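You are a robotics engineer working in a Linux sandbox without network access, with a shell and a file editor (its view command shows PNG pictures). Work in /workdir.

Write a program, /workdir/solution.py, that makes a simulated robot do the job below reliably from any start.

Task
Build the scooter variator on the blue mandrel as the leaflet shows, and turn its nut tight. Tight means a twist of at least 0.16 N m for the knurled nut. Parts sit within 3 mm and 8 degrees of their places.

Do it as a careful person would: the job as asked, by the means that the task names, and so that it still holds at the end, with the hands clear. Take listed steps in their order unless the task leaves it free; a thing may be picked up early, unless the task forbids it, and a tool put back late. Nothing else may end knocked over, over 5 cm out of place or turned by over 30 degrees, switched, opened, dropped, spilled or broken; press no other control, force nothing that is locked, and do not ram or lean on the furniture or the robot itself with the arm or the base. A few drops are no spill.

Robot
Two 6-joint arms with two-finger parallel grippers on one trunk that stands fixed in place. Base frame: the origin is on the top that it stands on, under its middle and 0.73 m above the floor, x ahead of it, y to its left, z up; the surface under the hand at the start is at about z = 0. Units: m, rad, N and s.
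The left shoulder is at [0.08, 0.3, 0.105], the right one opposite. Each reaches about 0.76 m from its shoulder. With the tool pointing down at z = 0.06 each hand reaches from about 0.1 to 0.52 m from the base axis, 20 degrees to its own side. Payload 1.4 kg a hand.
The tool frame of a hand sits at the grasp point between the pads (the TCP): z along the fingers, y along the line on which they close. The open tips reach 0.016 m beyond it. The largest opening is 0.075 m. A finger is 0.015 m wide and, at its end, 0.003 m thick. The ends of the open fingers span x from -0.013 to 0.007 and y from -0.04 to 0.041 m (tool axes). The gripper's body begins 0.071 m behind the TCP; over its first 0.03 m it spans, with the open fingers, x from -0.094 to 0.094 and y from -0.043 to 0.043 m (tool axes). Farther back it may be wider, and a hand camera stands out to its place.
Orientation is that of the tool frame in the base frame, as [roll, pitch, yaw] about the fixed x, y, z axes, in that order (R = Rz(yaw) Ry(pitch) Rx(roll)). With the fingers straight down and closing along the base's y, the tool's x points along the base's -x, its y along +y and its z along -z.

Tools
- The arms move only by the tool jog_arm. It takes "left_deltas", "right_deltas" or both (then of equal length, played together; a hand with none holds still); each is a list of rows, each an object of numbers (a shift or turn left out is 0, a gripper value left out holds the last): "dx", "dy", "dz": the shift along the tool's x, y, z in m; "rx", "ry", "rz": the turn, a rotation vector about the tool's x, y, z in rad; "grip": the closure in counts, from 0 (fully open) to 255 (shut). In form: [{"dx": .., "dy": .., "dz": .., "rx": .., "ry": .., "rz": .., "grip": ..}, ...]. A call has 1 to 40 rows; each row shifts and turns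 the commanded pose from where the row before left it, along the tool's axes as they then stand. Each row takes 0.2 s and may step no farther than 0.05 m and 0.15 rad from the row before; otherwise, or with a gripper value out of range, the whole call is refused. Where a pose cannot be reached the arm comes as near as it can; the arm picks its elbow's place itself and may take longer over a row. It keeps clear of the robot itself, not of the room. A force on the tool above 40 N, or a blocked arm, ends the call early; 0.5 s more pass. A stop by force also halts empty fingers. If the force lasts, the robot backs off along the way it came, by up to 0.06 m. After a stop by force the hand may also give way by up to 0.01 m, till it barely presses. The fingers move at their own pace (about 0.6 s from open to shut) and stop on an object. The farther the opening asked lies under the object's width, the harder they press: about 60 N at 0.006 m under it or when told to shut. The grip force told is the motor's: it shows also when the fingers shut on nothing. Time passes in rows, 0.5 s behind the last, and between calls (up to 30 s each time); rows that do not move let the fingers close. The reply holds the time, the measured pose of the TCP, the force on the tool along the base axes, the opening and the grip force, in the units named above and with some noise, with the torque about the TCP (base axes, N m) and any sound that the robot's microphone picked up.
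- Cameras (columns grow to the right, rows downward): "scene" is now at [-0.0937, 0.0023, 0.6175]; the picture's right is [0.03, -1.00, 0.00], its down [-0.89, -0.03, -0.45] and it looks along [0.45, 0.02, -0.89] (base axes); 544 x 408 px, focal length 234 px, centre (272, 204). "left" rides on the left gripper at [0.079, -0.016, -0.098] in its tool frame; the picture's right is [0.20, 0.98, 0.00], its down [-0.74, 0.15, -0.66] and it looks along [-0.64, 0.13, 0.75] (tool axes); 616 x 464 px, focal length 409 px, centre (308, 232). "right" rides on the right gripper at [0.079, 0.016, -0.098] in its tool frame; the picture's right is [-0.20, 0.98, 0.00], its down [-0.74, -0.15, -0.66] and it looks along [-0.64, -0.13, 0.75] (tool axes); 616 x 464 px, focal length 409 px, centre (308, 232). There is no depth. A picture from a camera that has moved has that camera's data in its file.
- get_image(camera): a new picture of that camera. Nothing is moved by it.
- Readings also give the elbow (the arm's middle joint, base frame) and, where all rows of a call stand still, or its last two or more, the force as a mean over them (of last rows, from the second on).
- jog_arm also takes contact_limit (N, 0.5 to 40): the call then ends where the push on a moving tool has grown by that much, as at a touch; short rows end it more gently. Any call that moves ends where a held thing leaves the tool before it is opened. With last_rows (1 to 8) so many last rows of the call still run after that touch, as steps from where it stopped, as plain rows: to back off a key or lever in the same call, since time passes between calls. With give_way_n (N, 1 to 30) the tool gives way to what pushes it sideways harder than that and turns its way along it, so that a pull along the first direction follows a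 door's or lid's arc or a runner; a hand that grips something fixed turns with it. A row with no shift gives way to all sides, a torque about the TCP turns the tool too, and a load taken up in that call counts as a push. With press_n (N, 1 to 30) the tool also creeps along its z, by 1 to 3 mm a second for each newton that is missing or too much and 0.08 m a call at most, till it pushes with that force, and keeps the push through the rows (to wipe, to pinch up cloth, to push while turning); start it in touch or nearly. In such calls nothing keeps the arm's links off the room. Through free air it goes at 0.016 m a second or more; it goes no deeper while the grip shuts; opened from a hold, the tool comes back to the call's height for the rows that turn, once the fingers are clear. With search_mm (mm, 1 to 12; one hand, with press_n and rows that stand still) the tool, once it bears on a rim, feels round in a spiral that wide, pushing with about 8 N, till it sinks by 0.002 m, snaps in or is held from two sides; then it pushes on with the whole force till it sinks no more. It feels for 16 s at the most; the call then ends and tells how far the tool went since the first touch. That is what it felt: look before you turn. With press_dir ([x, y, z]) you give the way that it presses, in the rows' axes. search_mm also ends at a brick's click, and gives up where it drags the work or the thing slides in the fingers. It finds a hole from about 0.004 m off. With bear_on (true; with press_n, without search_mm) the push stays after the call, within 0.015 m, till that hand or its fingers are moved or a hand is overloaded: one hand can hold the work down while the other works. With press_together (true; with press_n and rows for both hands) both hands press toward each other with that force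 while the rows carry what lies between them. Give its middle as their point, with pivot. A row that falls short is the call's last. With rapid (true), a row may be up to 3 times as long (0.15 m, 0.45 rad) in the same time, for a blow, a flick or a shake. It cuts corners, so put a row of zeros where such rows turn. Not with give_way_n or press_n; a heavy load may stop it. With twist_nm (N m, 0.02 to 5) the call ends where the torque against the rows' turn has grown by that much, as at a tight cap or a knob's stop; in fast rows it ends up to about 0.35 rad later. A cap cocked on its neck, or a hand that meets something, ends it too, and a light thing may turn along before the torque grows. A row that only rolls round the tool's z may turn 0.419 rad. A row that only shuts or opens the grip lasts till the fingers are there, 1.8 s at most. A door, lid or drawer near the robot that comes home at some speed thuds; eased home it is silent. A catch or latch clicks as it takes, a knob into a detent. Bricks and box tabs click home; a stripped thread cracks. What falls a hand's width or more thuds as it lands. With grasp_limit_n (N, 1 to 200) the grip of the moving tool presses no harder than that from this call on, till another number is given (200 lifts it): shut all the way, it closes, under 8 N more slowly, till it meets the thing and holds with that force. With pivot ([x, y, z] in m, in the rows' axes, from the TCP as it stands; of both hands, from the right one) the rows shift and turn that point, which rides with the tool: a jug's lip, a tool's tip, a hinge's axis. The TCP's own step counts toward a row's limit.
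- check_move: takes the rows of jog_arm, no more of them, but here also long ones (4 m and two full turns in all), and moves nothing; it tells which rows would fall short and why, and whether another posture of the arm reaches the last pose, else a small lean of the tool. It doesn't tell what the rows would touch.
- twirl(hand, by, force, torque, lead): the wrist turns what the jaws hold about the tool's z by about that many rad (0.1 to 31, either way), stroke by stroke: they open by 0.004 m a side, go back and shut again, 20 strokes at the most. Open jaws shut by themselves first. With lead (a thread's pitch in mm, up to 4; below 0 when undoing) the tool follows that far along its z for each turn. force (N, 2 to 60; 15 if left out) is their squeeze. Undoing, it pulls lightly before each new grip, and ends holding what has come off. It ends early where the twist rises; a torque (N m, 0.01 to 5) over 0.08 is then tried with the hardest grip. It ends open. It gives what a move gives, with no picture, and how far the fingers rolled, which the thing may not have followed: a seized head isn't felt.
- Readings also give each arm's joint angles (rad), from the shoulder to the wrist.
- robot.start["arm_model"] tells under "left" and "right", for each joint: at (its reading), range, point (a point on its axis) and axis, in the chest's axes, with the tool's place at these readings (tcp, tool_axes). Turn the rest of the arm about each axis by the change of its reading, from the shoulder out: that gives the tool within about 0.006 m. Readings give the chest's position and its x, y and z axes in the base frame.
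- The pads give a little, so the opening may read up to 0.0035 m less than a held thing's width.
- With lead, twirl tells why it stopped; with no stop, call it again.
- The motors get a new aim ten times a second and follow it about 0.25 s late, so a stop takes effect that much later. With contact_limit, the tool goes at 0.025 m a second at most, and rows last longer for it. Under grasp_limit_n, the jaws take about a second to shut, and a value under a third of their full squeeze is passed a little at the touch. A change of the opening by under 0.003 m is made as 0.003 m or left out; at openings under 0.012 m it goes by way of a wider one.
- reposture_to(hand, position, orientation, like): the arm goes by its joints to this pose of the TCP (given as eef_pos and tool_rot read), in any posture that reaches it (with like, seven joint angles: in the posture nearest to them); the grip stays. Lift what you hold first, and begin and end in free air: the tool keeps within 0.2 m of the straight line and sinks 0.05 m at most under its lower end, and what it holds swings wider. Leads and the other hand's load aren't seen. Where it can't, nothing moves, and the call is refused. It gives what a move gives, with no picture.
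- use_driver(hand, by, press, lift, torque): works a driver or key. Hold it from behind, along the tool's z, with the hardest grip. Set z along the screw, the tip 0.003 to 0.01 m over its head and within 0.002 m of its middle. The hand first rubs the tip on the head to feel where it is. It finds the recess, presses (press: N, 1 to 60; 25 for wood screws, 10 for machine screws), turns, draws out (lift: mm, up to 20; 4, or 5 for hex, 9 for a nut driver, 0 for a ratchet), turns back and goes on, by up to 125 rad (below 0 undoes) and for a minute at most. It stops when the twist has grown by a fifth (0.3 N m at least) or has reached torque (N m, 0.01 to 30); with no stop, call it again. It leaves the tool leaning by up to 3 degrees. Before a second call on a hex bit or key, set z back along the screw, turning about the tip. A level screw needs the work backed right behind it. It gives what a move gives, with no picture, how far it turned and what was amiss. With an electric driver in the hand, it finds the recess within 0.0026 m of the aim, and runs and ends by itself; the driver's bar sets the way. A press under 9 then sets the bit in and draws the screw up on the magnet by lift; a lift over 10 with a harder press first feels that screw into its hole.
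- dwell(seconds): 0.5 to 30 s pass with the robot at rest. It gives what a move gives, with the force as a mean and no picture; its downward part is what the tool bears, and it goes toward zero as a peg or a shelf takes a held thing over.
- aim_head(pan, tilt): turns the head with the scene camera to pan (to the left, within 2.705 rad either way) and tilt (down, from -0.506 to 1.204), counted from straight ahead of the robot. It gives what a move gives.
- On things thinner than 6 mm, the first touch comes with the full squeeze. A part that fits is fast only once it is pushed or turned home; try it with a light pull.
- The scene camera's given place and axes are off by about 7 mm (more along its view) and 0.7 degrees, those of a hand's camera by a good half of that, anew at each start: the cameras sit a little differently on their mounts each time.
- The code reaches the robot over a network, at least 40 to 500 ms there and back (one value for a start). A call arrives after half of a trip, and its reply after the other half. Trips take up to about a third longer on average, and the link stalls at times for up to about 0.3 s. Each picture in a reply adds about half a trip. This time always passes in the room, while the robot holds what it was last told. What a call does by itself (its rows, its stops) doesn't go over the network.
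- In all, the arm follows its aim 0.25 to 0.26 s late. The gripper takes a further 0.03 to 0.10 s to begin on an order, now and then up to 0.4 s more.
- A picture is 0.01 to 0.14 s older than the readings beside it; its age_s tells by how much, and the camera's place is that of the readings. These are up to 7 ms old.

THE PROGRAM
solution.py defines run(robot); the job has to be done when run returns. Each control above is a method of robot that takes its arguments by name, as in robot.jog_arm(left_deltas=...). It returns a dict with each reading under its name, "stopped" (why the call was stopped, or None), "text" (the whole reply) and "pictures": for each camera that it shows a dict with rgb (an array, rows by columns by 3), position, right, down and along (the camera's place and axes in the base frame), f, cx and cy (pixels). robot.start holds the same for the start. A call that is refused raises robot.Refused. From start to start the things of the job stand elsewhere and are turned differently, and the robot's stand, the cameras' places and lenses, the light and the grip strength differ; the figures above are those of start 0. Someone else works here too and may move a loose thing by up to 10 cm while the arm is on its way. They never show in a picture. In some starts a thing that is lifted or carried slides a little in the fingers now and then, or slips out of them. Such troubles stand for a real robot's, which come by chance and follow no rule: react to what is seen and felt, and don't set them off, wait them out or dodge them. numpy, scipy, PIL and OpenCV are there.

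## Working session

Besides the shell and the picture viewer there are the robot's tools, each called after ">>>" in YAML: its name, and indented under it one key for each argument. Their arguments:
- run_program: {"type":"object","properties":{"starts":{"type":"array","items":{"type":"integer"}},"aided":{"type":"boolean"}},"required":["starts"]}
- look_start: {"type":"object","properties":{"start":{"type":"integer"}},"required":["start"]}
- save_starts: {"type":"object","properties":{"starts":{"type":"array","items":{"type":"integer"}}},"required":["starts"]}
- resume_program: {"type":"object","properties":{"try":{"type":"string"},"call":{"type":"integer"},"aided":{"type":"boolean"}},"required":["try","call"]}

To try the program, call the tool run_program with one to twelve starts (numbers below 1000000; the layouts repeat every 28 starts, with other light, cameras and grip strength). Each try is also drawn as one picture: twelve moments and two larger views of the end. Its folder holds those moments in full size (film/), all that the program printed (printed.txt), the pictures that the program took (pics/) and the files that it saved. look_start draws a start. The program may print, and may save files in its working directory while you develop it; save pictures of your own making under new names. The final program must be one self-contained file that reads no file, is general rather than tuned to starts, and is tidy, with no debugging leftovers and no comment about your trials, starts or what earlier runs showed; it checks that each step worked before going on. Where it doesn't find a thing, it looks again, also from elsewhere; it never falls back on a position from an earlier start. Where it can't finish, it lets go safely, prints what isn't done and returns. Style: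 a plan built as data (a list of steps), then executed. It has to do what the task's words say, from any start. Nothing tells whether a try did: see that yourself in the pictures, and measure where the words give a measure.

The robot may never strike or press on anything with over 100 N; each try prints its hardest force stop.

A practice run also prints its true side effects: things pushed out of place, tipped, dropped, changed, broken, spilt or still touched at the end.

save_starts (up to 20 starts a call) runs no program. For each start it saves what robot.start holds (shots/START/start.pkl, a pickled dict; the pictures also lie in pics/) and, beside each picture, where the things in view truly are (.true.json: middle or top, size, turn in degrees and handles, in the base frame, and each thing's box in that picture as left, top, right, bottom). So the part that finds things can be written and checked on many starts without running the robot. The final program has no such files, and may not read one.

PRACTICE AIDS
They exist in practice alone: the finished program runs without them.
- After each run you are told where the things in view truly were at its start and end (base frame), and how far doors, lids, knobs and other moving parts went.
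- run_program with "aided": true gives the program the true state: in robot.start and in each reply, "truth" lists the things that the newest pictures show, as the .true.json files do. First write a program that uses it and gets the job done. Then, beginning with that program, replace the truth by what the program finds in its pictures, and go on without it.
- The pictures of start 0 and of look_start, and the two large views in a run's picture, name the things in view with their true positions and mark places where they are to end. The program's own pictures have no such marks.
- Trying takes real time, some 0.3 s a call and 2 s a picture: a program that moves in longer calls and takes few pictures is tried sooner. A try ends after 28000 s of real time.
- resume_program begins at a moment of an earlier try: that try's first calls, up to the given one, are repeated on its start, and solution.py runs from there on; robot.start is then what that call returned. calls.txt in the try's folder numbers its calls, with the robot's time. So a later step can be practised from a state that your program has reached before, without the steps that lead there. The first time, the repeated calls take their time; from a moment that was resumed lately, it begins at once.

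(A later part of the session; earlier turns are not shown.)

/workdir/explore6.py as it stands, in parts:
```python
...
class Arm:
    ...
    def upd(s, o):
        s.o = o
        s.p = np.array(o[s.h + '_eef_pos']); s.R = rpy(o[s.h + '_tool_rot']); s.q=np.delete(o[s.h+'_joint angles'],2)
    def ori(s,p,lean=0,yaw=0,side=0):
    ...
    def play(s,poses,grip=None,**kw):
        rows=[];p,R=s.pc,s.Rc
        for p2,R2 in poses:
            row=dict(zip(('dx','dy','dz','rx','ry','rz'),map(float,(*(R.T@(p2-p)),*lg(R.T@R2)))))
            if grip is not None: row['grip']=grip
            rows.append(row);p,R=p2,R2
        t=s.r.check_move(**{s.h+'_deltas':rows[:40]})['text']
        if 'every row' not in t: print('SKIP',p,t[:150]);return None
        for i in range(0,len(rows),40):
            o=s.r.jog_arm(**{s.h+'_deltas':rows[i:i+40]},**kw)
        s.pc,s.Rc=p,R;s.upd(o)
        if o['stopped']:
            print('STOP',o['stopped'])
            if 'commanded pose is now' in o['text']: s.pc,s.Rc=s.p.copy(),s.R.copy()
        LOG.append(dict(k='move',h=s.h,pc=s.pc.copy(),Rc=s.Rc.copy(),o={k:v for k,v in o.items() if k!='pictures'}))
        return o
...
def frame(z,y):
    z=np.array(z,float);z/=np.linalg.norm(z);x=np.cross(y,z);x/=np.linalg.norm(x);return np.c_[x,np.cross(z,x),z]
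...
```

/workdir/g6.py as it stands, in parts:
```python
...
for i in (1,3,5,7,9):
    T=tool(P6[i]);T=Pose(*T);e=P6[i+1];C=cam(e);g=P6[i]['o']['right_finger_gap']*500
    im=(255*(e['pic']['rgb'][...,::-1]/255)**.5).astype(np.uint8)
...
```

View /workdir/v/m.png

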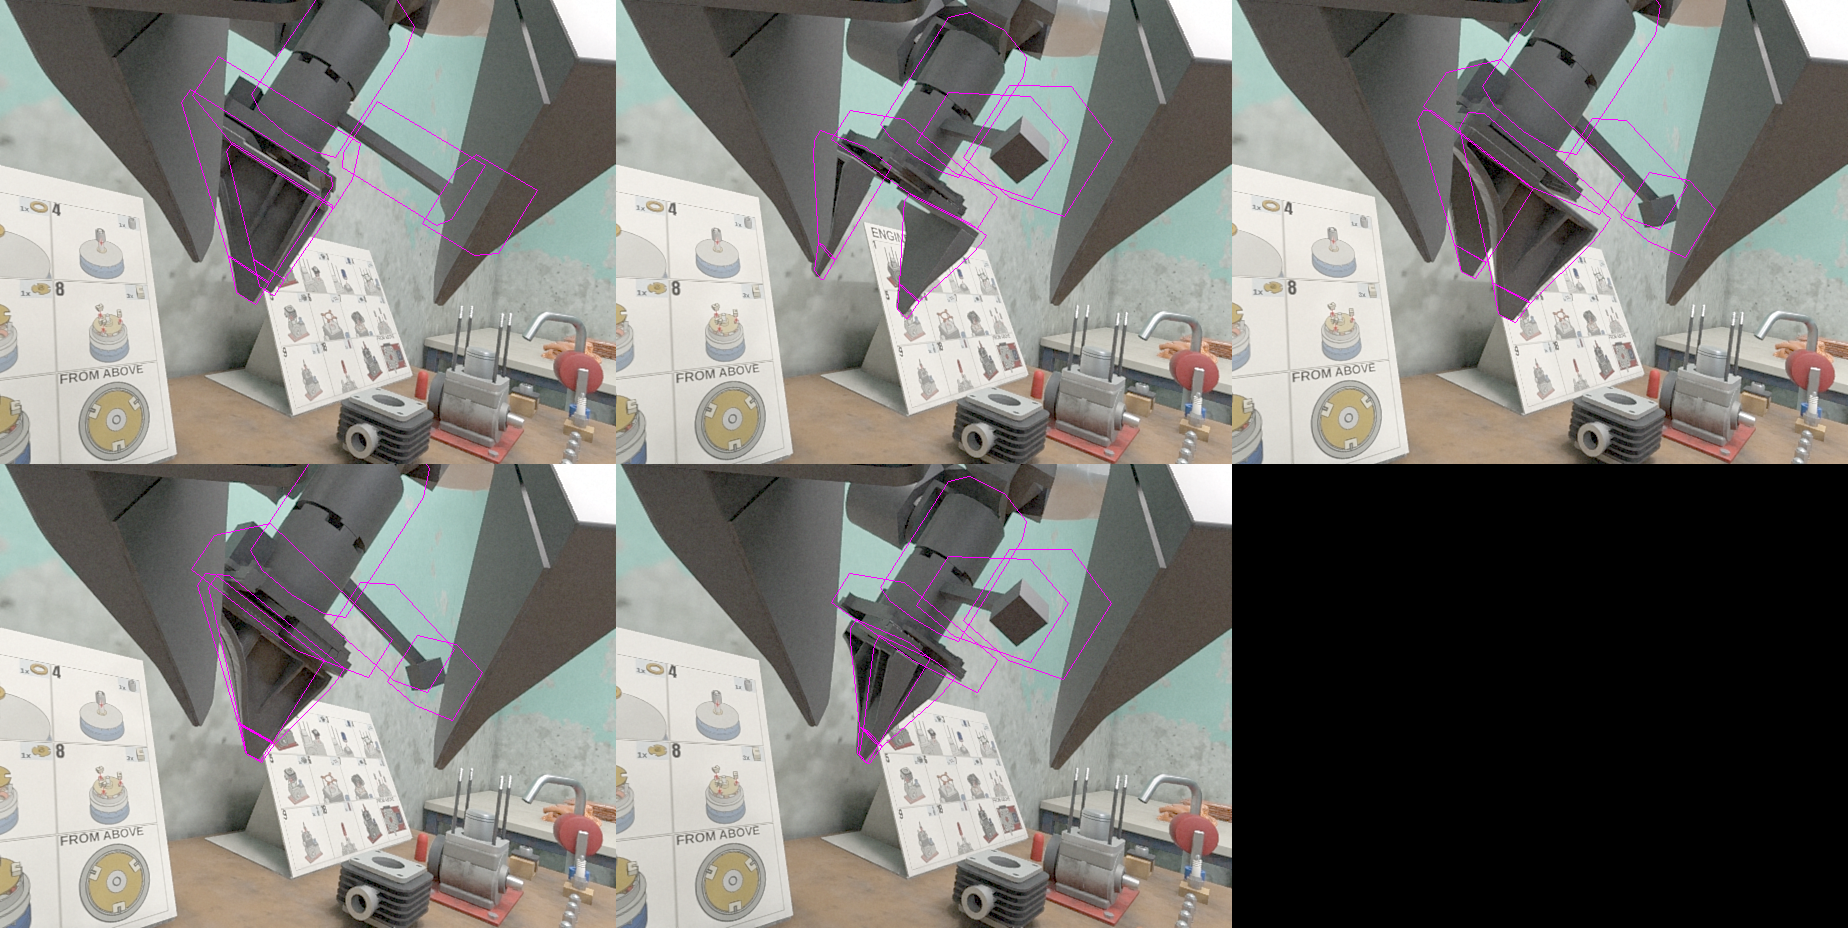

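```bash
cd /workdir && df -h . | tail -1 && cat > src/head.py <<'E'
"""Builds the scooter variator on its mandrel and turns the nut tight.

The hand cameras first survey the bench; their pictures calibrate the arms, map the obstacles and show the parts.
The steps of PLAN then follow one another. Each is steered and checked by fitting the parts' edges to new pictures.
The left arm builds; the right arm fetches what the left one cannot take.
"""
import itertools
from collections import namedtuple

import cv2
import numpy as np
from scipy import ndimage
from scipy.sparse import coo_matrix
from scipy.spatial import ConvexHull
from scipy.spatial.transform import Rotation

cv2.setNumThreads(1)
E
cat > src/a_geom.py <<'E'
MM = 1e-3
DEG = np.pi / 180
UP = np.array([0.0, 0.0, 1.0])
DOWN = np.diag([-1.0, 1.0, -1.0])


class Trouble(Exception):
    """Something did not go as planned; the step may be tried again."""


# ---------------------------------------------------------------- geometry

def rot_x(a):
    c, s = np.cos(a), np.sin(a)
    return np.array([[1, 0, 0], [0, c, -s], [0, s, c]])


def rot_y(a):
    c, s = np.cos(a), np.sin(a)
    return np.array([[c, 0, s], [0, 1, 0], [-s, 0, c]])


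def rot_z(a):
    c, s = np.cos(a), np.sin(a)
    return np.array([[c, -s, 0], [s, c, 0], [0, 0, 1]])


def exp(vector):
    return cv2.Rodrigues(np.array(vector, float))[0]


def log(matrix):
    return Rotation.from_matrix(matrix).as_rotvec()


def norm(v):
    return np.linalg.norm(v, axis=-1)


def unit(v):
    return v / (norm(v)[..., None] + 1e-12)


def wrap(angle, period=2 * np.pi):
    return (angle + period / 2) % period - period / 2


def angle_between(a, b):
    return np.arccos(np.clip(unit(a) @ unit(b), -1, 1))


def bearing(v):
    return np.arctan2(v[..., 1], v[..., 0])


def ring(radius, count, first=0.0):
    a = first + np.arange(count) * 2 * np.pi / count
    return radius * np.c_[np.cos(a), np.sin(a)]


class Pose:
    """A rigid transform, or an array of them: place p and axes R (as columns)."""

    def __init__(self, p=(0, 0, 0), R=np.eye(3)):
        self.p, self.R = np.array(p, float), np.array(R, float)

    @staticmethod
    def stack(poses):
        return Pose([pose.p for pose in poses], [pose.R for pose in poses])

    def __getitem__(self, index):
        return Pose(self.p[index], self.R[index])

    def __matmul__(self, other):
        return Pose(self.p + (self.R @ other.p[..., None])[..., 0], self.R @ other.R)

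    def __call__(self, points):
        return np.asarray(points) @ self.R.T + self.p

    def __sub__(self, other):
        return np.r_[self.p - other.p, log(self.R @ other.R.T)]

    def inv(self):
        return Pose(-self.p @ self.R, self.R.T)

    def shifted(self, shift):
        return Pose(self.p + shift, self.R)

    def raised(self, height):
        return self.shifted(height * UP)

    def nudged(self, twist):
        return Pose(self.p + twist[:3], exp(twist[3:]) @ self.R)

    def turned(self, angle, about):
        return Pose(about + rot_z(angle) @ (self.p - about), rot_z(angle) @ self.R)

    @property
    def yaw(self):
        return bearing(self.R[..., 0])


def spin(angle):
    return Pose(R=rot_z(angle))


class Hull:
    """A convex solid round some corners, which are given in mm."""

    def __init__(self, *corners):
        self.corners = np.concatenate(corners) * MM
        self.planes = np.unique(ConvexHull(self.corners).equations.round(6), axis=0)

    def heights(self, points):
        return points @ self.planes[:, :3].T + self.planes[:, 3]

    def distance(self, points):
        return self.heights(points).max(1).min(initial=1.0)

    def hides(self, points, eye, margin):
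        at_eye, at_points = self.heights(eye) - margin, self.heights(points) - margin
        crossing = at_eye / (at_eye - at_points + 1e-12)
        enter = np.where(at_points < at_eye, crossing, 0).max(1)
        leave = np.where(at_points < at_eye, 1, np.minimum(crossing, 1)).min(1)
        return enter < leave


def block(x, y, z):
    return np.array(list(itertools.product(x, y, z)), float)


def drum(radius, z, x=0.0, sides=12):
    return np.array([(x + a, b, c) for a, b in ring(radius / np.cos(np.pi / sides), sides) for c in z])
E
cat > src/b_shape.py <<'E'
class Shape:
    """A solid that lies between a lower and an upper height map, with its sharp edges.

    It is built from turned profiles and prisms that are given in mm; it works in m.
    """

    CELL = 0.25

    def __init__(self, reach):
        self.reach = reach
        self.grid = np.arange(-reach, reach + self.CELL, self.CELL, dtype=np.float32)
        self.low = np.full((len(self.grid),) * 2, 1e3, np.float32)
        self.high = -self.low
        self.points, self.tangents = np.zeros((0, 3)), np.zeros((0, 3))
        self.flanks = []
        self.spacing = max(0.9, reach / 25)

    def _fill(self, inside, low, high):
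        inside = cv2.erode(inside.astype(np.uint8), np.ones((3, 3))) > 0
        self.low = np.where(inside, np.minimum(self.low, low), self.low).astype(np.float32)
        self.high = np.where(inside, np.maximum(self.high, high), self.high).astype(np.float32)

    def _edge(self, points, tangents):
        self.points = np.r_[self.points, points * MM]
        self.tangents = np.r_[self.tangents, unit(tangents) + 0 * points]

    def _line(self, a, b):
        a, b = np.array(a, float), np.array(b, float)
        count = max(1, round(norm(b - a) / self.spacing))
        self._edge(a + (b - a) * ((np.arange(count) + 0.5) / count)[:, None], b - a)

    def circle(self, radius, z):
        x, y = ring(radius, max(30, round(2 * np.pi * radius / self.spacing))).T
        self._edge(np.c_[x, y, z + 0 * x], np.c_[-y, x, 0 * x])
        return self

    def turned(self, *profile):
        """Adds a solid of revolution; the profile lists (radius, lower z, upper z) from the inside out."""
        radius, low, high = np.array(profile, float).T
        r = np.hypot(self.grid[:, None], self.grid)
        self._fill((r >= radius[0]) & (r <= radius[-1]), np.interp(r, radius, low), np.interp(r, radius, high))
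        for z, outward in ((low, -1), (high, 1)):
            steps = np.c_[np.diff(radius), np.diff(z)]
            slope = np.r_[outward * np.pi / 2, bearing(steps), -outward * np.pi / 2]
            moves = np.r_[True, norm(steps) > 0, True]
            for k in np.flatnonzero(moves[:-1]):
                following = slope[k + 1 + np.argmax(moves[k + 1:])]
                if radius[k] > 0 and abs(following - slope[k]) > 0.4:
                    self.circle(radius[k], z[k])
            self.flanks += [(radius[k], z[k], z[k + 1]) for k in range(len(steps))
                            if steps[k, 0] == 0 and outward * steps[k, 1] < 0]
        self.flanks.append((radius[-1], low[-1], high[-1]))
        return self

    def prism(self, outline, low, high, turns=1, first=0.0):
        """Adds copies round the z axis of an upright prism; its faces may slope (one height per corner)."""
        outline = np.array(outline, float)
        low, high = low + 0 * outline[:, 0], high + 0 * outline[:, 0]
        for turn in range(turns):
            xy = outline @ rot_z(first + 2 * np.pi * turn / turns)[:2, :2].T
            inside = np.zeros(self.low.shape, np.uint8)
            cv2.fillPoly(inside, [np.round((xy[:, ::-1] + self.reach) / self.CELL * 16).astype(np.int32)], 1, shift=4)
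            planes = np.linalg.lstsq(np.c_[xy, np.ones(len(xy))], np.c_[low, high], rcond=None)[0].T
            self._fill(inside, *(a * self.grid[:, None] + b * self.grid + c for a, b, c in planes))
            for k in range(len(xy)):
                for z in (low, high):
                    self._line([*xy[k - 1], z[k - 1]], [*xy[k], z[k]])
                if angle_between(xy[k - 1] - xy[k - 2], xy[k] - xy[k - 1]) > 0.5:
                    self._line([*xy[k - 1], low[k - 1]], [*xy[k - 1], high[k - 1]])
        return self

    def done(self):
        """Derives the solid's size, its middle, a hull round it and points all over its skin."""
        self.radius, self.height = norm(self.points[:, :2]).max(), self.points[:, 2].max()
        self.middle = self.height / 2 * UP
        self.hull = Hull(drum(self.radius / MM, (0, self.height / MM)))
        every = max(6, self.reach // 4)
        z = np.arange(0.5, self.height / MM, every * self.CELL)
        solid = (self.low[::every, ::every, None] < z) & (z < self.high[::every, ::every, None])
        i, j, k = np.nonzero(solid & ~ndimage.binary_erosion(solid))
        self.skin = np.r_[self.points, np.c_[self.grid[i * every], self.grid[j * every], z[k]] * MM]
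        return self

    def contains(self, points):
        mm = points / MM
        cell = np.clip(((mm[..., :2] + self.reach) / self.CELL + 0.5).astype(int), 0, len(self.grid) - 1)
        i, j = cell[..., 0], cell[..., 1]
        return (mm[..., 2] > self.low[i, j] + 0.3) & (mm[..., 2] < self.high[i, j] - 0.3)

    def hides(self, points, eye):
        """Tells which points this solid hides from the eye; all in its own frame."""
        hidden = self.hull.hides(points, eye, 0.0)
        points = points[hidden]
        rays = unit(eye - points)
        size = np.hypot(self.radius, self.height / 2)
        nearest = ((self.middle - points) * rays).sum(1)
        begin = np.maximum(nearest - size, 0.8 * MM)
        along = begin[:, None] + (nearest + size - begin)[:, None] * np.linspace(0, 1, 64) ** 1.5
        hidden[hidden] = self.contains(points[:, None] + along[..., None] * rays[:, None]).any(1)
        return hidden

    def outline(self, eye):
        """The edge points and tangents that are seen from the eye, with the silhouettes of round flanks."""
        points, tangents = [self.points], [self.tangents]
        for radius, a, b in self.flanks:
            if norm(eye[:2]) > 1.3 * radius * MM and abs(b - a) > 2:
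                z = np.arange(min(a, b) + 0.7, max(a, b) - 0.3, self.spacing)
                for side in (-1, 1):
                    at = bearing(eye) + side * np.arccos(radius * MM / norm(eye[:2]))
                    points.append(np.c_[radius * np.cos(at) + 0 * z, radius * np.sin(at) + 0 * z, z] * MM)
                    tangents.append(np.tile(UP, (len(z), 1)))
        points, tangents = np.concatenate(points), np.concatenate(tangents)
        seen = ~self.hides(points, eye)
        return points[seen], tangents[seen]


def box(x0, x1, half_width):
    return [(x0, -half_width), (x1, -half_width), (x1, half_width), (x0, half_width)]


def slotted(x0, x1, half_width, slot_from, half_slot):
    return [(x0, -half_width), (x1, -half_width), (x1, -half_slot), (slot_from, -half_slot),
            (slot_from, half_slot), (x1, half_slot), (x1, half_width), (x0, half_width)]


def notched_disc(radius, notch_from, half_notch):
    outline = []
    for k in range(3):
        arc = np.linspace(np.arcsin(half_notch / radius), 2 * np.pi / 3 - np.arcsin(half_notch / radius), 20)
        corners = [(notch_from, -half_notch), (notch_from, half_notch), *(radius * np.c_[np.cos(arc), np.sin(arc)])]
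        outline += list(np.array(corners) @ rot_z(2 * np.pi * k / 3)[:2, :2].T)
    return outline
E
cat > src/d_arm.py <<'E'
# ---------------------------------------------------------------- the arms

JOINTS_LOW = np.array([-2.583, -1.536, 0.035, -1.536, 0.25, -2.059])
JOINTS_HIGH = np.array([3.019, 2.059, 3.054, 1.536, 2.89, 2.059])
UPPER_ARM, FOREARM, FOREARM_BEND, WRIST_LINK = 0.264, np.hypot(0.245, 0.06), np.arctan2(0.06, 0.245), 0.074
WRIST_TO_TCP = np.array([0.044, 0.0, 0.1663])
JOINT_PLAY = np.array([0.009, 0.02, 0.02, 0.023, 0.021, 0.019])
WIDEST = 0.075

FINGER_TIP = Hull(block((-7, 6.5), (0, 2.2), (15.5,)), block((-21, 6.5), (0, 4.2), (0,)))
FINGER = Hull(block((-21, 6.5), (0, 4.2), (0,)), block((-70, 6.5), (1, 23), (-52,)),
              block((-90, 6.5), (2, 25), (-71, -62)))
HAND = [Hull(block((-94, 8), (-46, 46), (-100, -71))), Hull(drum(35, (-200, -100), -44, 8)),
        Hull(block((-15, 102), (-32, 32), (-125, -92)))]


class Arm:
    """One arm: its kinematics, corrected by the calibration, and moves that make up for the joints' friction."""

    def __init__(self, robot, name):
        self.robot, self.name = robot, name
        self.side = 1 if name == 'left' else -1
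        self.base = np.array([0.06, 0.3 * self.side, 0.0])
        self.offsets, self.shift = np.zeros(6), np.zeros(3)
        self.lag = np.array([-JOINT_PLAY, JOINT_PLAY])
        self.read(robot.start)
        self.command, self.first_joints = self.q, self.q
        self.given_mount = self.mount = self.nominal(self.q).inv() @ camera_pose(robot.start['pictures'][name])
        self.bench_colour = None
        self.held = self.in_hand = None

    def links(self, q):
        """The places of the shoulder, the elbow, the forearm's end and the wrist."""
        angles = np.array([q[1], q[1] + q[2] - FOREARM_BEND, q[1] + q[2] + q[3]])
        lengths = np.array([UPPER_ARM, FOREARM, WRIST_LINK])
        r, z = np.cumsum([0.02, *lengths * np.sin(angles)]), np.cumsum([0.105, *lengths * np.cos(angles)])
        return self.base + np.c_[r * np.cos(q[0]), -self.side * r * np.sin(q[0]), z]

    def nominal(self, q):
        R = (rot_z(-self.side * q[0]) @ rot_y(q[1] + q[2] + q[3] - np.pi) @ rot_x(self.side * (q[4] - np.pi / 2))
             @ rot_z(self.side * q[5]) @ DOWN)
        return Pose(self.links(q)[-1] + R @ WRIST_TO_TCP, R)

    def nominal_joints(self, pose):
        """The joint angles for a pose or an array of poses; NaN where the arm is too short."""
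        wrist = pose.p - pose.R @ WRIST_TO_TCP - self.base
        heading = bearing(wrist)
        c, s, axes = np.cos(heading)[..., None], np.sin(heading)[..., None], pose.R @ DOWN
        ahead, aside = c * axes[..., 0, :] + s * axes[..., 1, :], c * axes[..., 1, :] - s * axes[..., 0, :]
        pitch = np.arctan2(ahead[..., 2], axes[..., 2, 2]) + np.pi
        r = norm(wrist[..., :2]) - 0.02 - WRIST_LINK * np.sin(pitch)
        z = wrist[..., 2] - 0.105 - WRIST_LINK * np.cos(pitch)
        cosine = (r * r + z * z - UPPER_ARM ** 2 - FOREARM ** 2) / (2 * UPPER_ARM * FOREARM)
        bend = np.arccos(np.where(abs(cosine) < 0.97, cosine, np.nan))
        shoulder = np.arctan2(r, z) - np.arctan2(FOREARM * np.sin(bend), UPPER_ARM + FOREARM * np.cos(bend))
        elbow = bend + FOREARM_BEND
        return np.stack([-self.side * heading, shoulder, elbow, pitch - shoulder - elbow,
                         np.pi / 2 - self.side * np.arcsin(np.clip(aside[..., 2], -1, 1)),
                         self.side * np.arctan2(aside[..., 0], aside[..., 1])], -1)

    def pose(self, q=None):
        """Where the tool truly is at these readings."""
        return self.nominal((self.q if q is None else q) + self.offsets).shifted(self.shift)

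    def joints(self, pose):
        return self.nominal_joints(pose.shifted(-self.shift)) - self.offsets

    @staticmethod
    def leeway(q):
        """How far the joints are from their limits, less their play; negative where they cannot go."""
        return np.nan_to_num((np.minimum(q - JOINTS_LOW, JOINTS_HIGH - q) - JOINT_PLAY).min(-1), nan=-1.0)

    def read(self, reply):
        self.reading = Pose(reply[self.name + '_eef_pos'],
                            Rotation.from_euler('xyz', reply[self.name + '_tool_rot']).as_matrix())
        self.q, self.gap = self.nominal_joints(self.reading), reply[self.name + '_finger_gap']

    def rows(self, commands):
        """Rows of jog_arm that lead through these joint commands, and the command at the end of each."""
        rows, ends, last = [], [], self.command
        for command in commands:
            for count in itertools.count(1):
                between = np.linspace(last, command, count + 1)
                steps = [self.nominal(a).inv() @ self.nominal(b) - Pose() for a, b in zip(between, between[1:])]
                if all(norm(step[:3]) < 0.048 and norm(step[3:]) < 0.145 for step in steps):
                    break
            rows += [dict(zip(('dx', 'dy', 'dz', 'rx', 'ry', 'rz'), step.tolist())) for step in steps]
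            ends += list(between[1:])
            last = command
        return rows, ends

    def send(self, commands, **options):
        rows, ends = self.rows(commands)
        for first in range(0, len(rows), 40):
            reply = self.robot.jog_arm(**{self.name + '_deltas': rows[first:first + 40]}, **options)
            self.read(reply)
            self.command = ends[first:first + 40][-1]
            if reply['stopped'] or 'out of reach' in reply['text']:
                self.regain_command(reply)
                raise Trouble(f"the {self.name} arm stopped: {reply['stopped'] or 'out of reach'}")
        return reply

    def regain_command(self, reply):
        """After a call that ended early, makes the commanded pose a known one again."""
        self.command = self.q
        if 'commanded pose is now' not in reply['text']:
            try:
                self.read(self.robot.reposture_to(hand=self.name, position=self.reading.p.tolist(),
                                                  orientation=reply[self.name + '_tool_rot']))
            except self.robot.Refused:
                pass

    def commands(self, path):
        """Commands that lead each joint by its lag, in the way that it has to go, and these ways."""
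        commands, command, ways, last = [], self.command, np.zeros(6), self.q
        for q in path:
            moving = abs(q - last) > 0.0006
            ways, last = np.where(moving, np.sign(q - last), ways), np.where(moving, q, last)
            command = np.where(moving, q + self.lag[(ways > 0).astype(int), range(6)], command)
            commands.append(np.clip(command, JOINTS_LOW + 0.004, JOINTS_HIGH - 0.004))
        return commands, ways

    def follow(self, path, free=True, **options):
        """Moves through these joint readings; a move through free air also teaches the lags."""
        start = self.q
        commands, ways = self.commands(path)
        reply = self.send(commands + commands[-1:] * (2 if len(path) > 3 else 0), **options)
        if free:
            for joint in np.flatnonzero(ways):
                way = int(ways[joint] > 0)
                surprise = self.command[joint] - self.q[joint] - self.lag[way, joint]
                self.lag[way, joint] += surprise
                self.lag[1 - way, joint] += surprise * 0.4 * (abs(self.q - start).max() > 0.15)
            middle, half = self.lag.mean(0), np.clip(np.diff(self.lag, axis=0)[0] / 2, 0.3 * JOINT_PLAY, 2.5 * JOINT_PLAY)
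            self.lag = np.array([middle - half, middle + half])
        return reply

    def line(self, goal, step):
        """The joint readings along a straight way to the goal."""
        here = self.pose()
        twist = goal - here
        count = int(max(norm(twist[:3]) / step, norm(twist[3:]) / 0.08)) + 1
        path = self.joints(Pose.stack([here.nudged(twist * k / count) for k in range(1, count + 1)]))
        if self.leeway(path).min() < -0.03:
            raise Trouble(f'the {self.name} arm cannot reach')
        return list(path)

    def go_straight(self, goal, step=10 * MM, **options):
        return self.follow(self.line(goal, step), **options)

    def settle(self, goal, within=0.5 * MM):
        """Corrects the tool's pose in free air till it reads as the goal."""
        for _ in range(5):
            error = goal - self.pose()
            if norm(error[:3]) < within and norm(error[3:]) < 25 * within:
                break
            self.go_straight(goal)

    def grip(self, gap):
        counts = int(np.clip(round(255 * (1 - gap / WIDEST)), 0, 255))
        self.read(self.robot.jog_arm(**{self.name + '_deltas': [{'grip': counts}]}))

    def look(self):
        picture = self.robot.get_image(camera=self.name)['pictures'][self.name]
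        return View(picture, self)

    def clearance(self, q, gap, obstacles, load=None):
        """The room, up to 30 mm, between the obstacle points or the bench and the arm with its load (hull, in hand)."""
        tool = self.pose(q)
        near = (obstacles - tool.p) @ tool.R
        near = near[(near[:, 2] < (0.14 if load else 0.046)) & (abs(near[:, :2]) < 0.135).all(1)]
        beside = near[(abs(near[:, 1]) < gap / 2 + 0.055) & (near[:, 0] < 0.037) & (near[:, 2] < 0.046)]
        beside[:, 1] = abs(beside[:, 1]) - gap / 2
        behind = near[near[:, 2] < -0.04]
        rooms = [30 * MM]
        for hull, points, allowance, reach in ([(FINGER_TIP, beside, 0, gap / 2), (FINGER, beside, 0.7 * MM, gap / 2)]
                                               + [(hull, behind, 4 * MM, 0) for hull in HAND]):
            lowest = tool.p[2] + min((hull.corners * [1, side, 1] + [0, side * reach, 0]).dot(tool.R[2]).min()
                                     for side in (1, -1))
            rooms.append(min(hull.distance(points), lowest) - allowance)
        if load:
            hull, in_hand = load
            rooms += [hull.distance(in_hand.inv()(near)), (tool @ in_hand)(hull.corners)[:, 2].min()]
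        links = self.links(q + self.offsets)[1:] + self.shift
        high = obstacles[obstacles[:, 2] > links[:, 2].min() - 0.07]
        for a, b in zip(links, links[1:]):
            share = np.clip((high - a) @ (b - a) / norm(b - a) ** 2, 0, 1)
            rooms.append(min(norm(high - a - share[:, None] * (b - a)).min(initial=1.0), b[2]) - 0.04)
        return min(rooms)

    def load(self):
        return self.held and (self.held.kind.shape.hull, self.in_hand)

    def sweep(self, a, b, step):
        """Joint readings from a to b, no more than about a step apart at any point of the hand."""
        poses = [self.pose(q) for q in np.linspace(a, b, 5)]
        length = sum(max(norm((y - x)[:3]), 0.27 * norm((y - x)[3:])) for x, y in zip(poses, poses[1:]))
        return list(np.linspace(a, b, int(length / step) + 2)[1:])

    def detours(self, a, b):
        """Lists of joint readings to pass on the way from a to b, the plainest first."""
        def lifted(q, by):
            return np.clip(q - by * np.array([0, 1, -0.25, 0, 0, 0]), JOINTS_LOW + 0.1, JOINTS_HIGH - 0.1)

        yield []
        for by in (0.15, 0.3, 0.5, 0.8):
            yield from ([lifted((a + b) / 2, 1.5 * by)], [lifted(a, by)], [lifted(b, by)],
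                        [lifted(a, by), lifted(b, by)])
        chance = np.random.default_rng(0)
        for _ in range(150):
            yield [lifted(q + chance.normal(0, 0.25, 6), chance.uniform(0, 0.9)) for q in (a, b)]

    def travel(self, goal, obstacles, room=18 * MM):
        """Goes to these joint readings on a way that keeps clear of the obstacles."""
        ends = [(self.pose(q), self.clearance(q, self.gap, obstacles, self.load())) for q in (self.q, goal)]

        def is_clear(q):
            here = self.pose(q)
            need = min(room, *(has - 1.5 * MM + 0.12 * norm(here.p - end.p) for end, has in ends))
            return self.clearance(q, self.gap, obstacles, self.load()) >= need

        for vias in self.detours(self.q, goal):
            legs = list(zip([self.q] + vias, vias + [goal]))
            if all(is_clear(q) for a, b in legs for q in self.sweep(a, b, 15 * MM)):
                path = [q for a, b in legs for q in self.sweep(a, b, 34 * MM) + [b]]
                path[-2] = 0.8 * path[-1] + 0.2 * (path[-3] if len(path) > 2 else self.q)
                rows = self.rows(self.commands(path)[0])[0]
                if 'every row' in self.robot.check_move(**{self.name + '_deltas': rows[:40]})['text']:
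                    return self.follow(path)
        raise Trouble(f'the {self.name} arm finds no free way')

    def posture(self, heading, radius, height, lean):
        """The joint readings for a tool that leans outward at this place."""
        return self.joints(Pose(self.base + rot_z(heading) @ [radius, 0, height], rot_z(heading) @ rot_y(-lean) @ DOWN))

    def rise(self):
        """Lifts the hand straight up from where it starts."""
        out = self.pose().p - self.base
        self.go_straight(self.pose(self.posture(bearing(out), norm(out[:2]), 0.24, 35 * DEG)), 20 * MM)

    def park(self, obstacles):
        self.travel(self.posture(self.side * 50 * DEG, 0.27, 0.3, 40 * DEG), obstacles)

    def viewpoint(self, target, distance, heading, tilt, roll):
        """The joint readings at which the camera sees the target past the fingers, along a ray tilted from plumb."""
        ray = unit(self.mount.R @ [0, -0.27, 1])
        across = unit(np.cross(ray, [1, 0, 0]))
        in_tool = np.c_[np.cross(across, ray), across, ray]
        ahead = bearing(target - self.base)
        in_room = rot_z(ahead + heading) @ rot_y(-tilt) @ rot_z(roll - heading) @ DOWN @ np.diag([-1, -1, 1])
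        R = in_room @ in_tool.T
        return self.joints(Pose(target - distance * in_room[:, 2] - R @ self.mount.p, R))
E
python - <<'E'
import json,numpy as np
rows=[]
for s in range(28):
    T={}
    for f in ('scene','left','right'):
        for t in json.load(open(f'/workdir/shots/{s}/pics/000_{f}.true.json'))['things']: T[(t['name'],tuple(t['centre']))]=t
    m=[t for t in T.values() if 'mandrel' in t['name']][0]['centre']
    for t in T.values():
        if any(k in t['name'] for k in ('roller','slid','shim','boss','spacer','knurl','ramp','pulley')) and 'rack' not in t['name']: rows.append((t['centre'][0],t['centre'][1]-m[1]))
R=np.array(rows);print(R.min(0),R.max(0));print(np.histogram2d(R[:,0],R[:,1],[np.arange(0,.66,.05),np.arange(-.45,.45,.05)])[0].astype(int))
E
```

```text
/dev/vda        252G  1.7G   80G   3% /
[ 0.016 -0.352] [0.596 0.294]
[[ 0  0  0  0  0  1  0  0  1  0  0  0  0  0  0  0  0]
 [ 0  0  0  1  2  5  2  3  0  2  0  0  0  0  0  0  0]
 [ 0  0  0  4  6  6  1  7  9  5  3  3  1  1  0  0  0]
 [ 0  0  0  5  4  6  6  5  7  5  8  1  1  5  2  0  0]
 [ 0  0  0  0  0  0  2  5  7  7  6  3  1 13  2  0  0]
 [ 0  0  1  3  0  1  2  3  1  1  3  4  0  2  3  0  0]
 [ 0  1  5  5  6  2  5  1  0  0  0  3  1  1  0  0  0]
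 [ 0  0  1  6  9  8  8  1  2  1  1  4  6  1  2  0  0]
 [ 0  0  1  5  6  5  8  3  8  1  5  1 14  7  0  0  0]
 [ 0  0  4  6  8  6  7  1  5  9  2  1  6  0  1  0  0]
 [ 0  0  2  4  1  1  0  0  0  0  1  0  0  0  0  0  0]
 [ 0  0  1  1  0  0  0  0  0  0  0  0  0  0  0  0  0]
 [ 0  0  0  0  0  0  0  0  0  0  0  0  0  0  0  0  0]]
```

```bash
cd /workdir && python - <<'E'
s=open('src/z_tmp.py').read()
a=s.index('def survey_joints');b=s.index('def run')
s=s[:a]+'''def survey_joints(arm, target, roll, obstacles):
    """The steepest safe view of a place on the bench, with the camera rolled to about this side."""
    options = sorted(itertools.product(range(0, 46, 9), range(-135, 181, 45), range(-150, 151, 20), (0.35, 0.42)),
                     key=lambda option: option[0] + 0.1 * abs(option[2] - roll) + 100 * option[3])
    for tilt, heading, turn, height in options:
        q = arm.viewpoint(target, height / np.cos(tilt * DEG), heading * DEG, tilt * DEG, turn * DEG)
        if arm.leeway(q) > 0.03 and arm.clearance(q, 0.0, obstacles) > 20 * MM:
            return q
    return None


def survey_stops(arm, middle, obstacles):
    """Steep views of the arm's share of the bench, and slanted ones that bring every joint into play."""
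    targets = [np.array([x, y, 0]) for x in (0.08, 0.24, 0.39, 0.53) for y in middle + np.linspace(-0.33, 0.3, 5)]
    targets = [p for p in targets if 0.12 < norm(p - arm.base) < 0.6 and p[1] * arm.side > -0.1]
    stops = [survey_joints(arm, p, 100 * (-1) ** k, obstacles) for k, p in enumerate(targets)]
    if targets:
        heading = bearing(np.mean(targets, 0) - arm.base)
        for radius, lean, swing, tip, roll in ((0.2, 15, 0, 0, 0), (0.3, 30, -20, -25, 10), (0.3, 30, 20, 25, -10),
                                               (0.33, 55, -15, 10, 75), (0.33, 55, 15, -10, -75), (0.2, 20, 0, 30, 50)):
            q = arm.posture(heading, radius, 0.23, lean * DEG) + np.array([swing, 0, 0, 0, tip, roll]) * DEG
            if arm.leeway(q) > 0.03 and arm.clearance(q, 0.0, obstacles) > 20 * MM:
                stops.append(q)
    return [q for q in stops if q is not None]


'''+s[b:]
a=s.index('        stops = []');b=s.index('        while stops')
s=s[:a]+'        stops = survey_stops(arm, middle, obstacles)\n'+s[b:]
open('src/z_tmp.py','w').write(s)
s=open('src/head.py').read()
s=s.replace('import itertools\n','import itertools\nimport os  #DEV\nos.environ["OPENBLAS_NUM_THREADS"] = "1"  #DEV\n');open('src/head.py','w').write(s)
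E
cat > t1.py <<'E'
import build;exec(build.source())
class R: start=pickle.load(open('shots/0/start.pkl','rb'))
ob=unknown_bench();t=time.time()
for m in (.045,.45):
  for name in ('left','right'):
    arm=Arm(R,name);S=survey_stops(arm,m,ob);print(m,name,len(S),time.time()-t)
    if m<.1 and name=='left':
      for q in S: c=arm.pose(q)@arm.mount;d=c.R@unit(np.array([0,-.27,1]));print((q*57.3).round(),c.p*100,round(angle_between(d,-UP)/DEG),(c.p-d*c.p[2]/d[2])*100)
E
python t1.py
```

```text
0.045 left 13 0.46050477027893066
[ 57. -20. 106.  83.  66. 104.] [ 8.  3. 35.] 0 [8. 3. 0.]
[  77.  -10.   98.   82.  112. -108.] [25.1  8.4 35. ] 9 [24.  3.  0.]
[12. 18. 74. 82. 56. 86.] [38.4  8.5 35. ] 9 [39.  3.  0.]
[  38.   -6.   94.   80.  112. -110.] [36.6 23.7 35. ] 9 [39.  18.7  0. ]
[-30.  -9.  98.  77.  68. 112.] [39.  34.5 35. ] 0 [39.  34.5  0. ]
[  49.   19.   74.   66.  121. -112.] [43.1  8.7 35. ] 18 [53.  3.  0.]
[  7.   8.  80.  67.  78. 103.] [43.3 12.8 35. ] 18 [53.  18.7  0. ]
[  17.    4.   91.   65.  123. -108.] [41.7 33.4 35. ] 18 [53.  34.5  0. ]
[ 3. -8. 90. 68. 65. 10.] [23.2 22.6 29.8] 56 [64.4  7.6  0. ]
[ 43.  -8.  90.  68. 115. -10.] [21.1 20.1 28.2] 61 [70.   5.3  0. ]
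[  8. -24. 115.  34. 100.  75.] [32.4 15.1 29.9] 64 [83.4 47.4  0. ]
[ 38. -24. 115.  34.  80. -75.] [32.7 21.5 27.2] 72 [ 57.1 -58.4   0. ]
[ 23. -19.  95.  84. 120.  50.] [18.6 18.3 27.4] 61 [57.  50.3  0. ]
0.045 right 14 0.9389278888702393
0.45 left 19 1.8493702411651611
0.45 right 0 1.849888563156128
```

```bash
cd /workdir && python - <<'E'
s=open('src/z_tmp.py').read()
s=s.replace("def unknown_bench():","def unknown_bench(middle):").replace("np.interp(x, (0.45, 0.55), (0.17, 0.3))]]","np.maximum(np.interp(x, (0.45, 0.55), (0.15, 0.3)),\n                                                    np.interp(middle - y, (0.38, 0.46), (0.15, 0.24)))]]")
s=s.replace("unknown_bench()","unknown_bench(middle)").replace("(0.35, 0.42))","(0.35, 0.42, 0.3))").replace("+ 100 * option[3])","+ 200 * abs(option[3] - 0.35))").replace("> -0.1]","> -0.16]")
open('src/z_tmp.py','w').write(s)
E
sed -i 's/^ob=unknown_bench();//; s/arm=Arm(R,name);S/ob=unknown_bench(m);arm=Arm(R,name);S/; s/if m<.1 and.*/if 0:/' t1.py; python t1.py; python build.py
```

```text
0.045 left 17 0.4439058303833008
0.045 right 14 1.0450961589813232
0.45 left 20 2.0138368606567383
0.45 right 3 2.166513681411743
```

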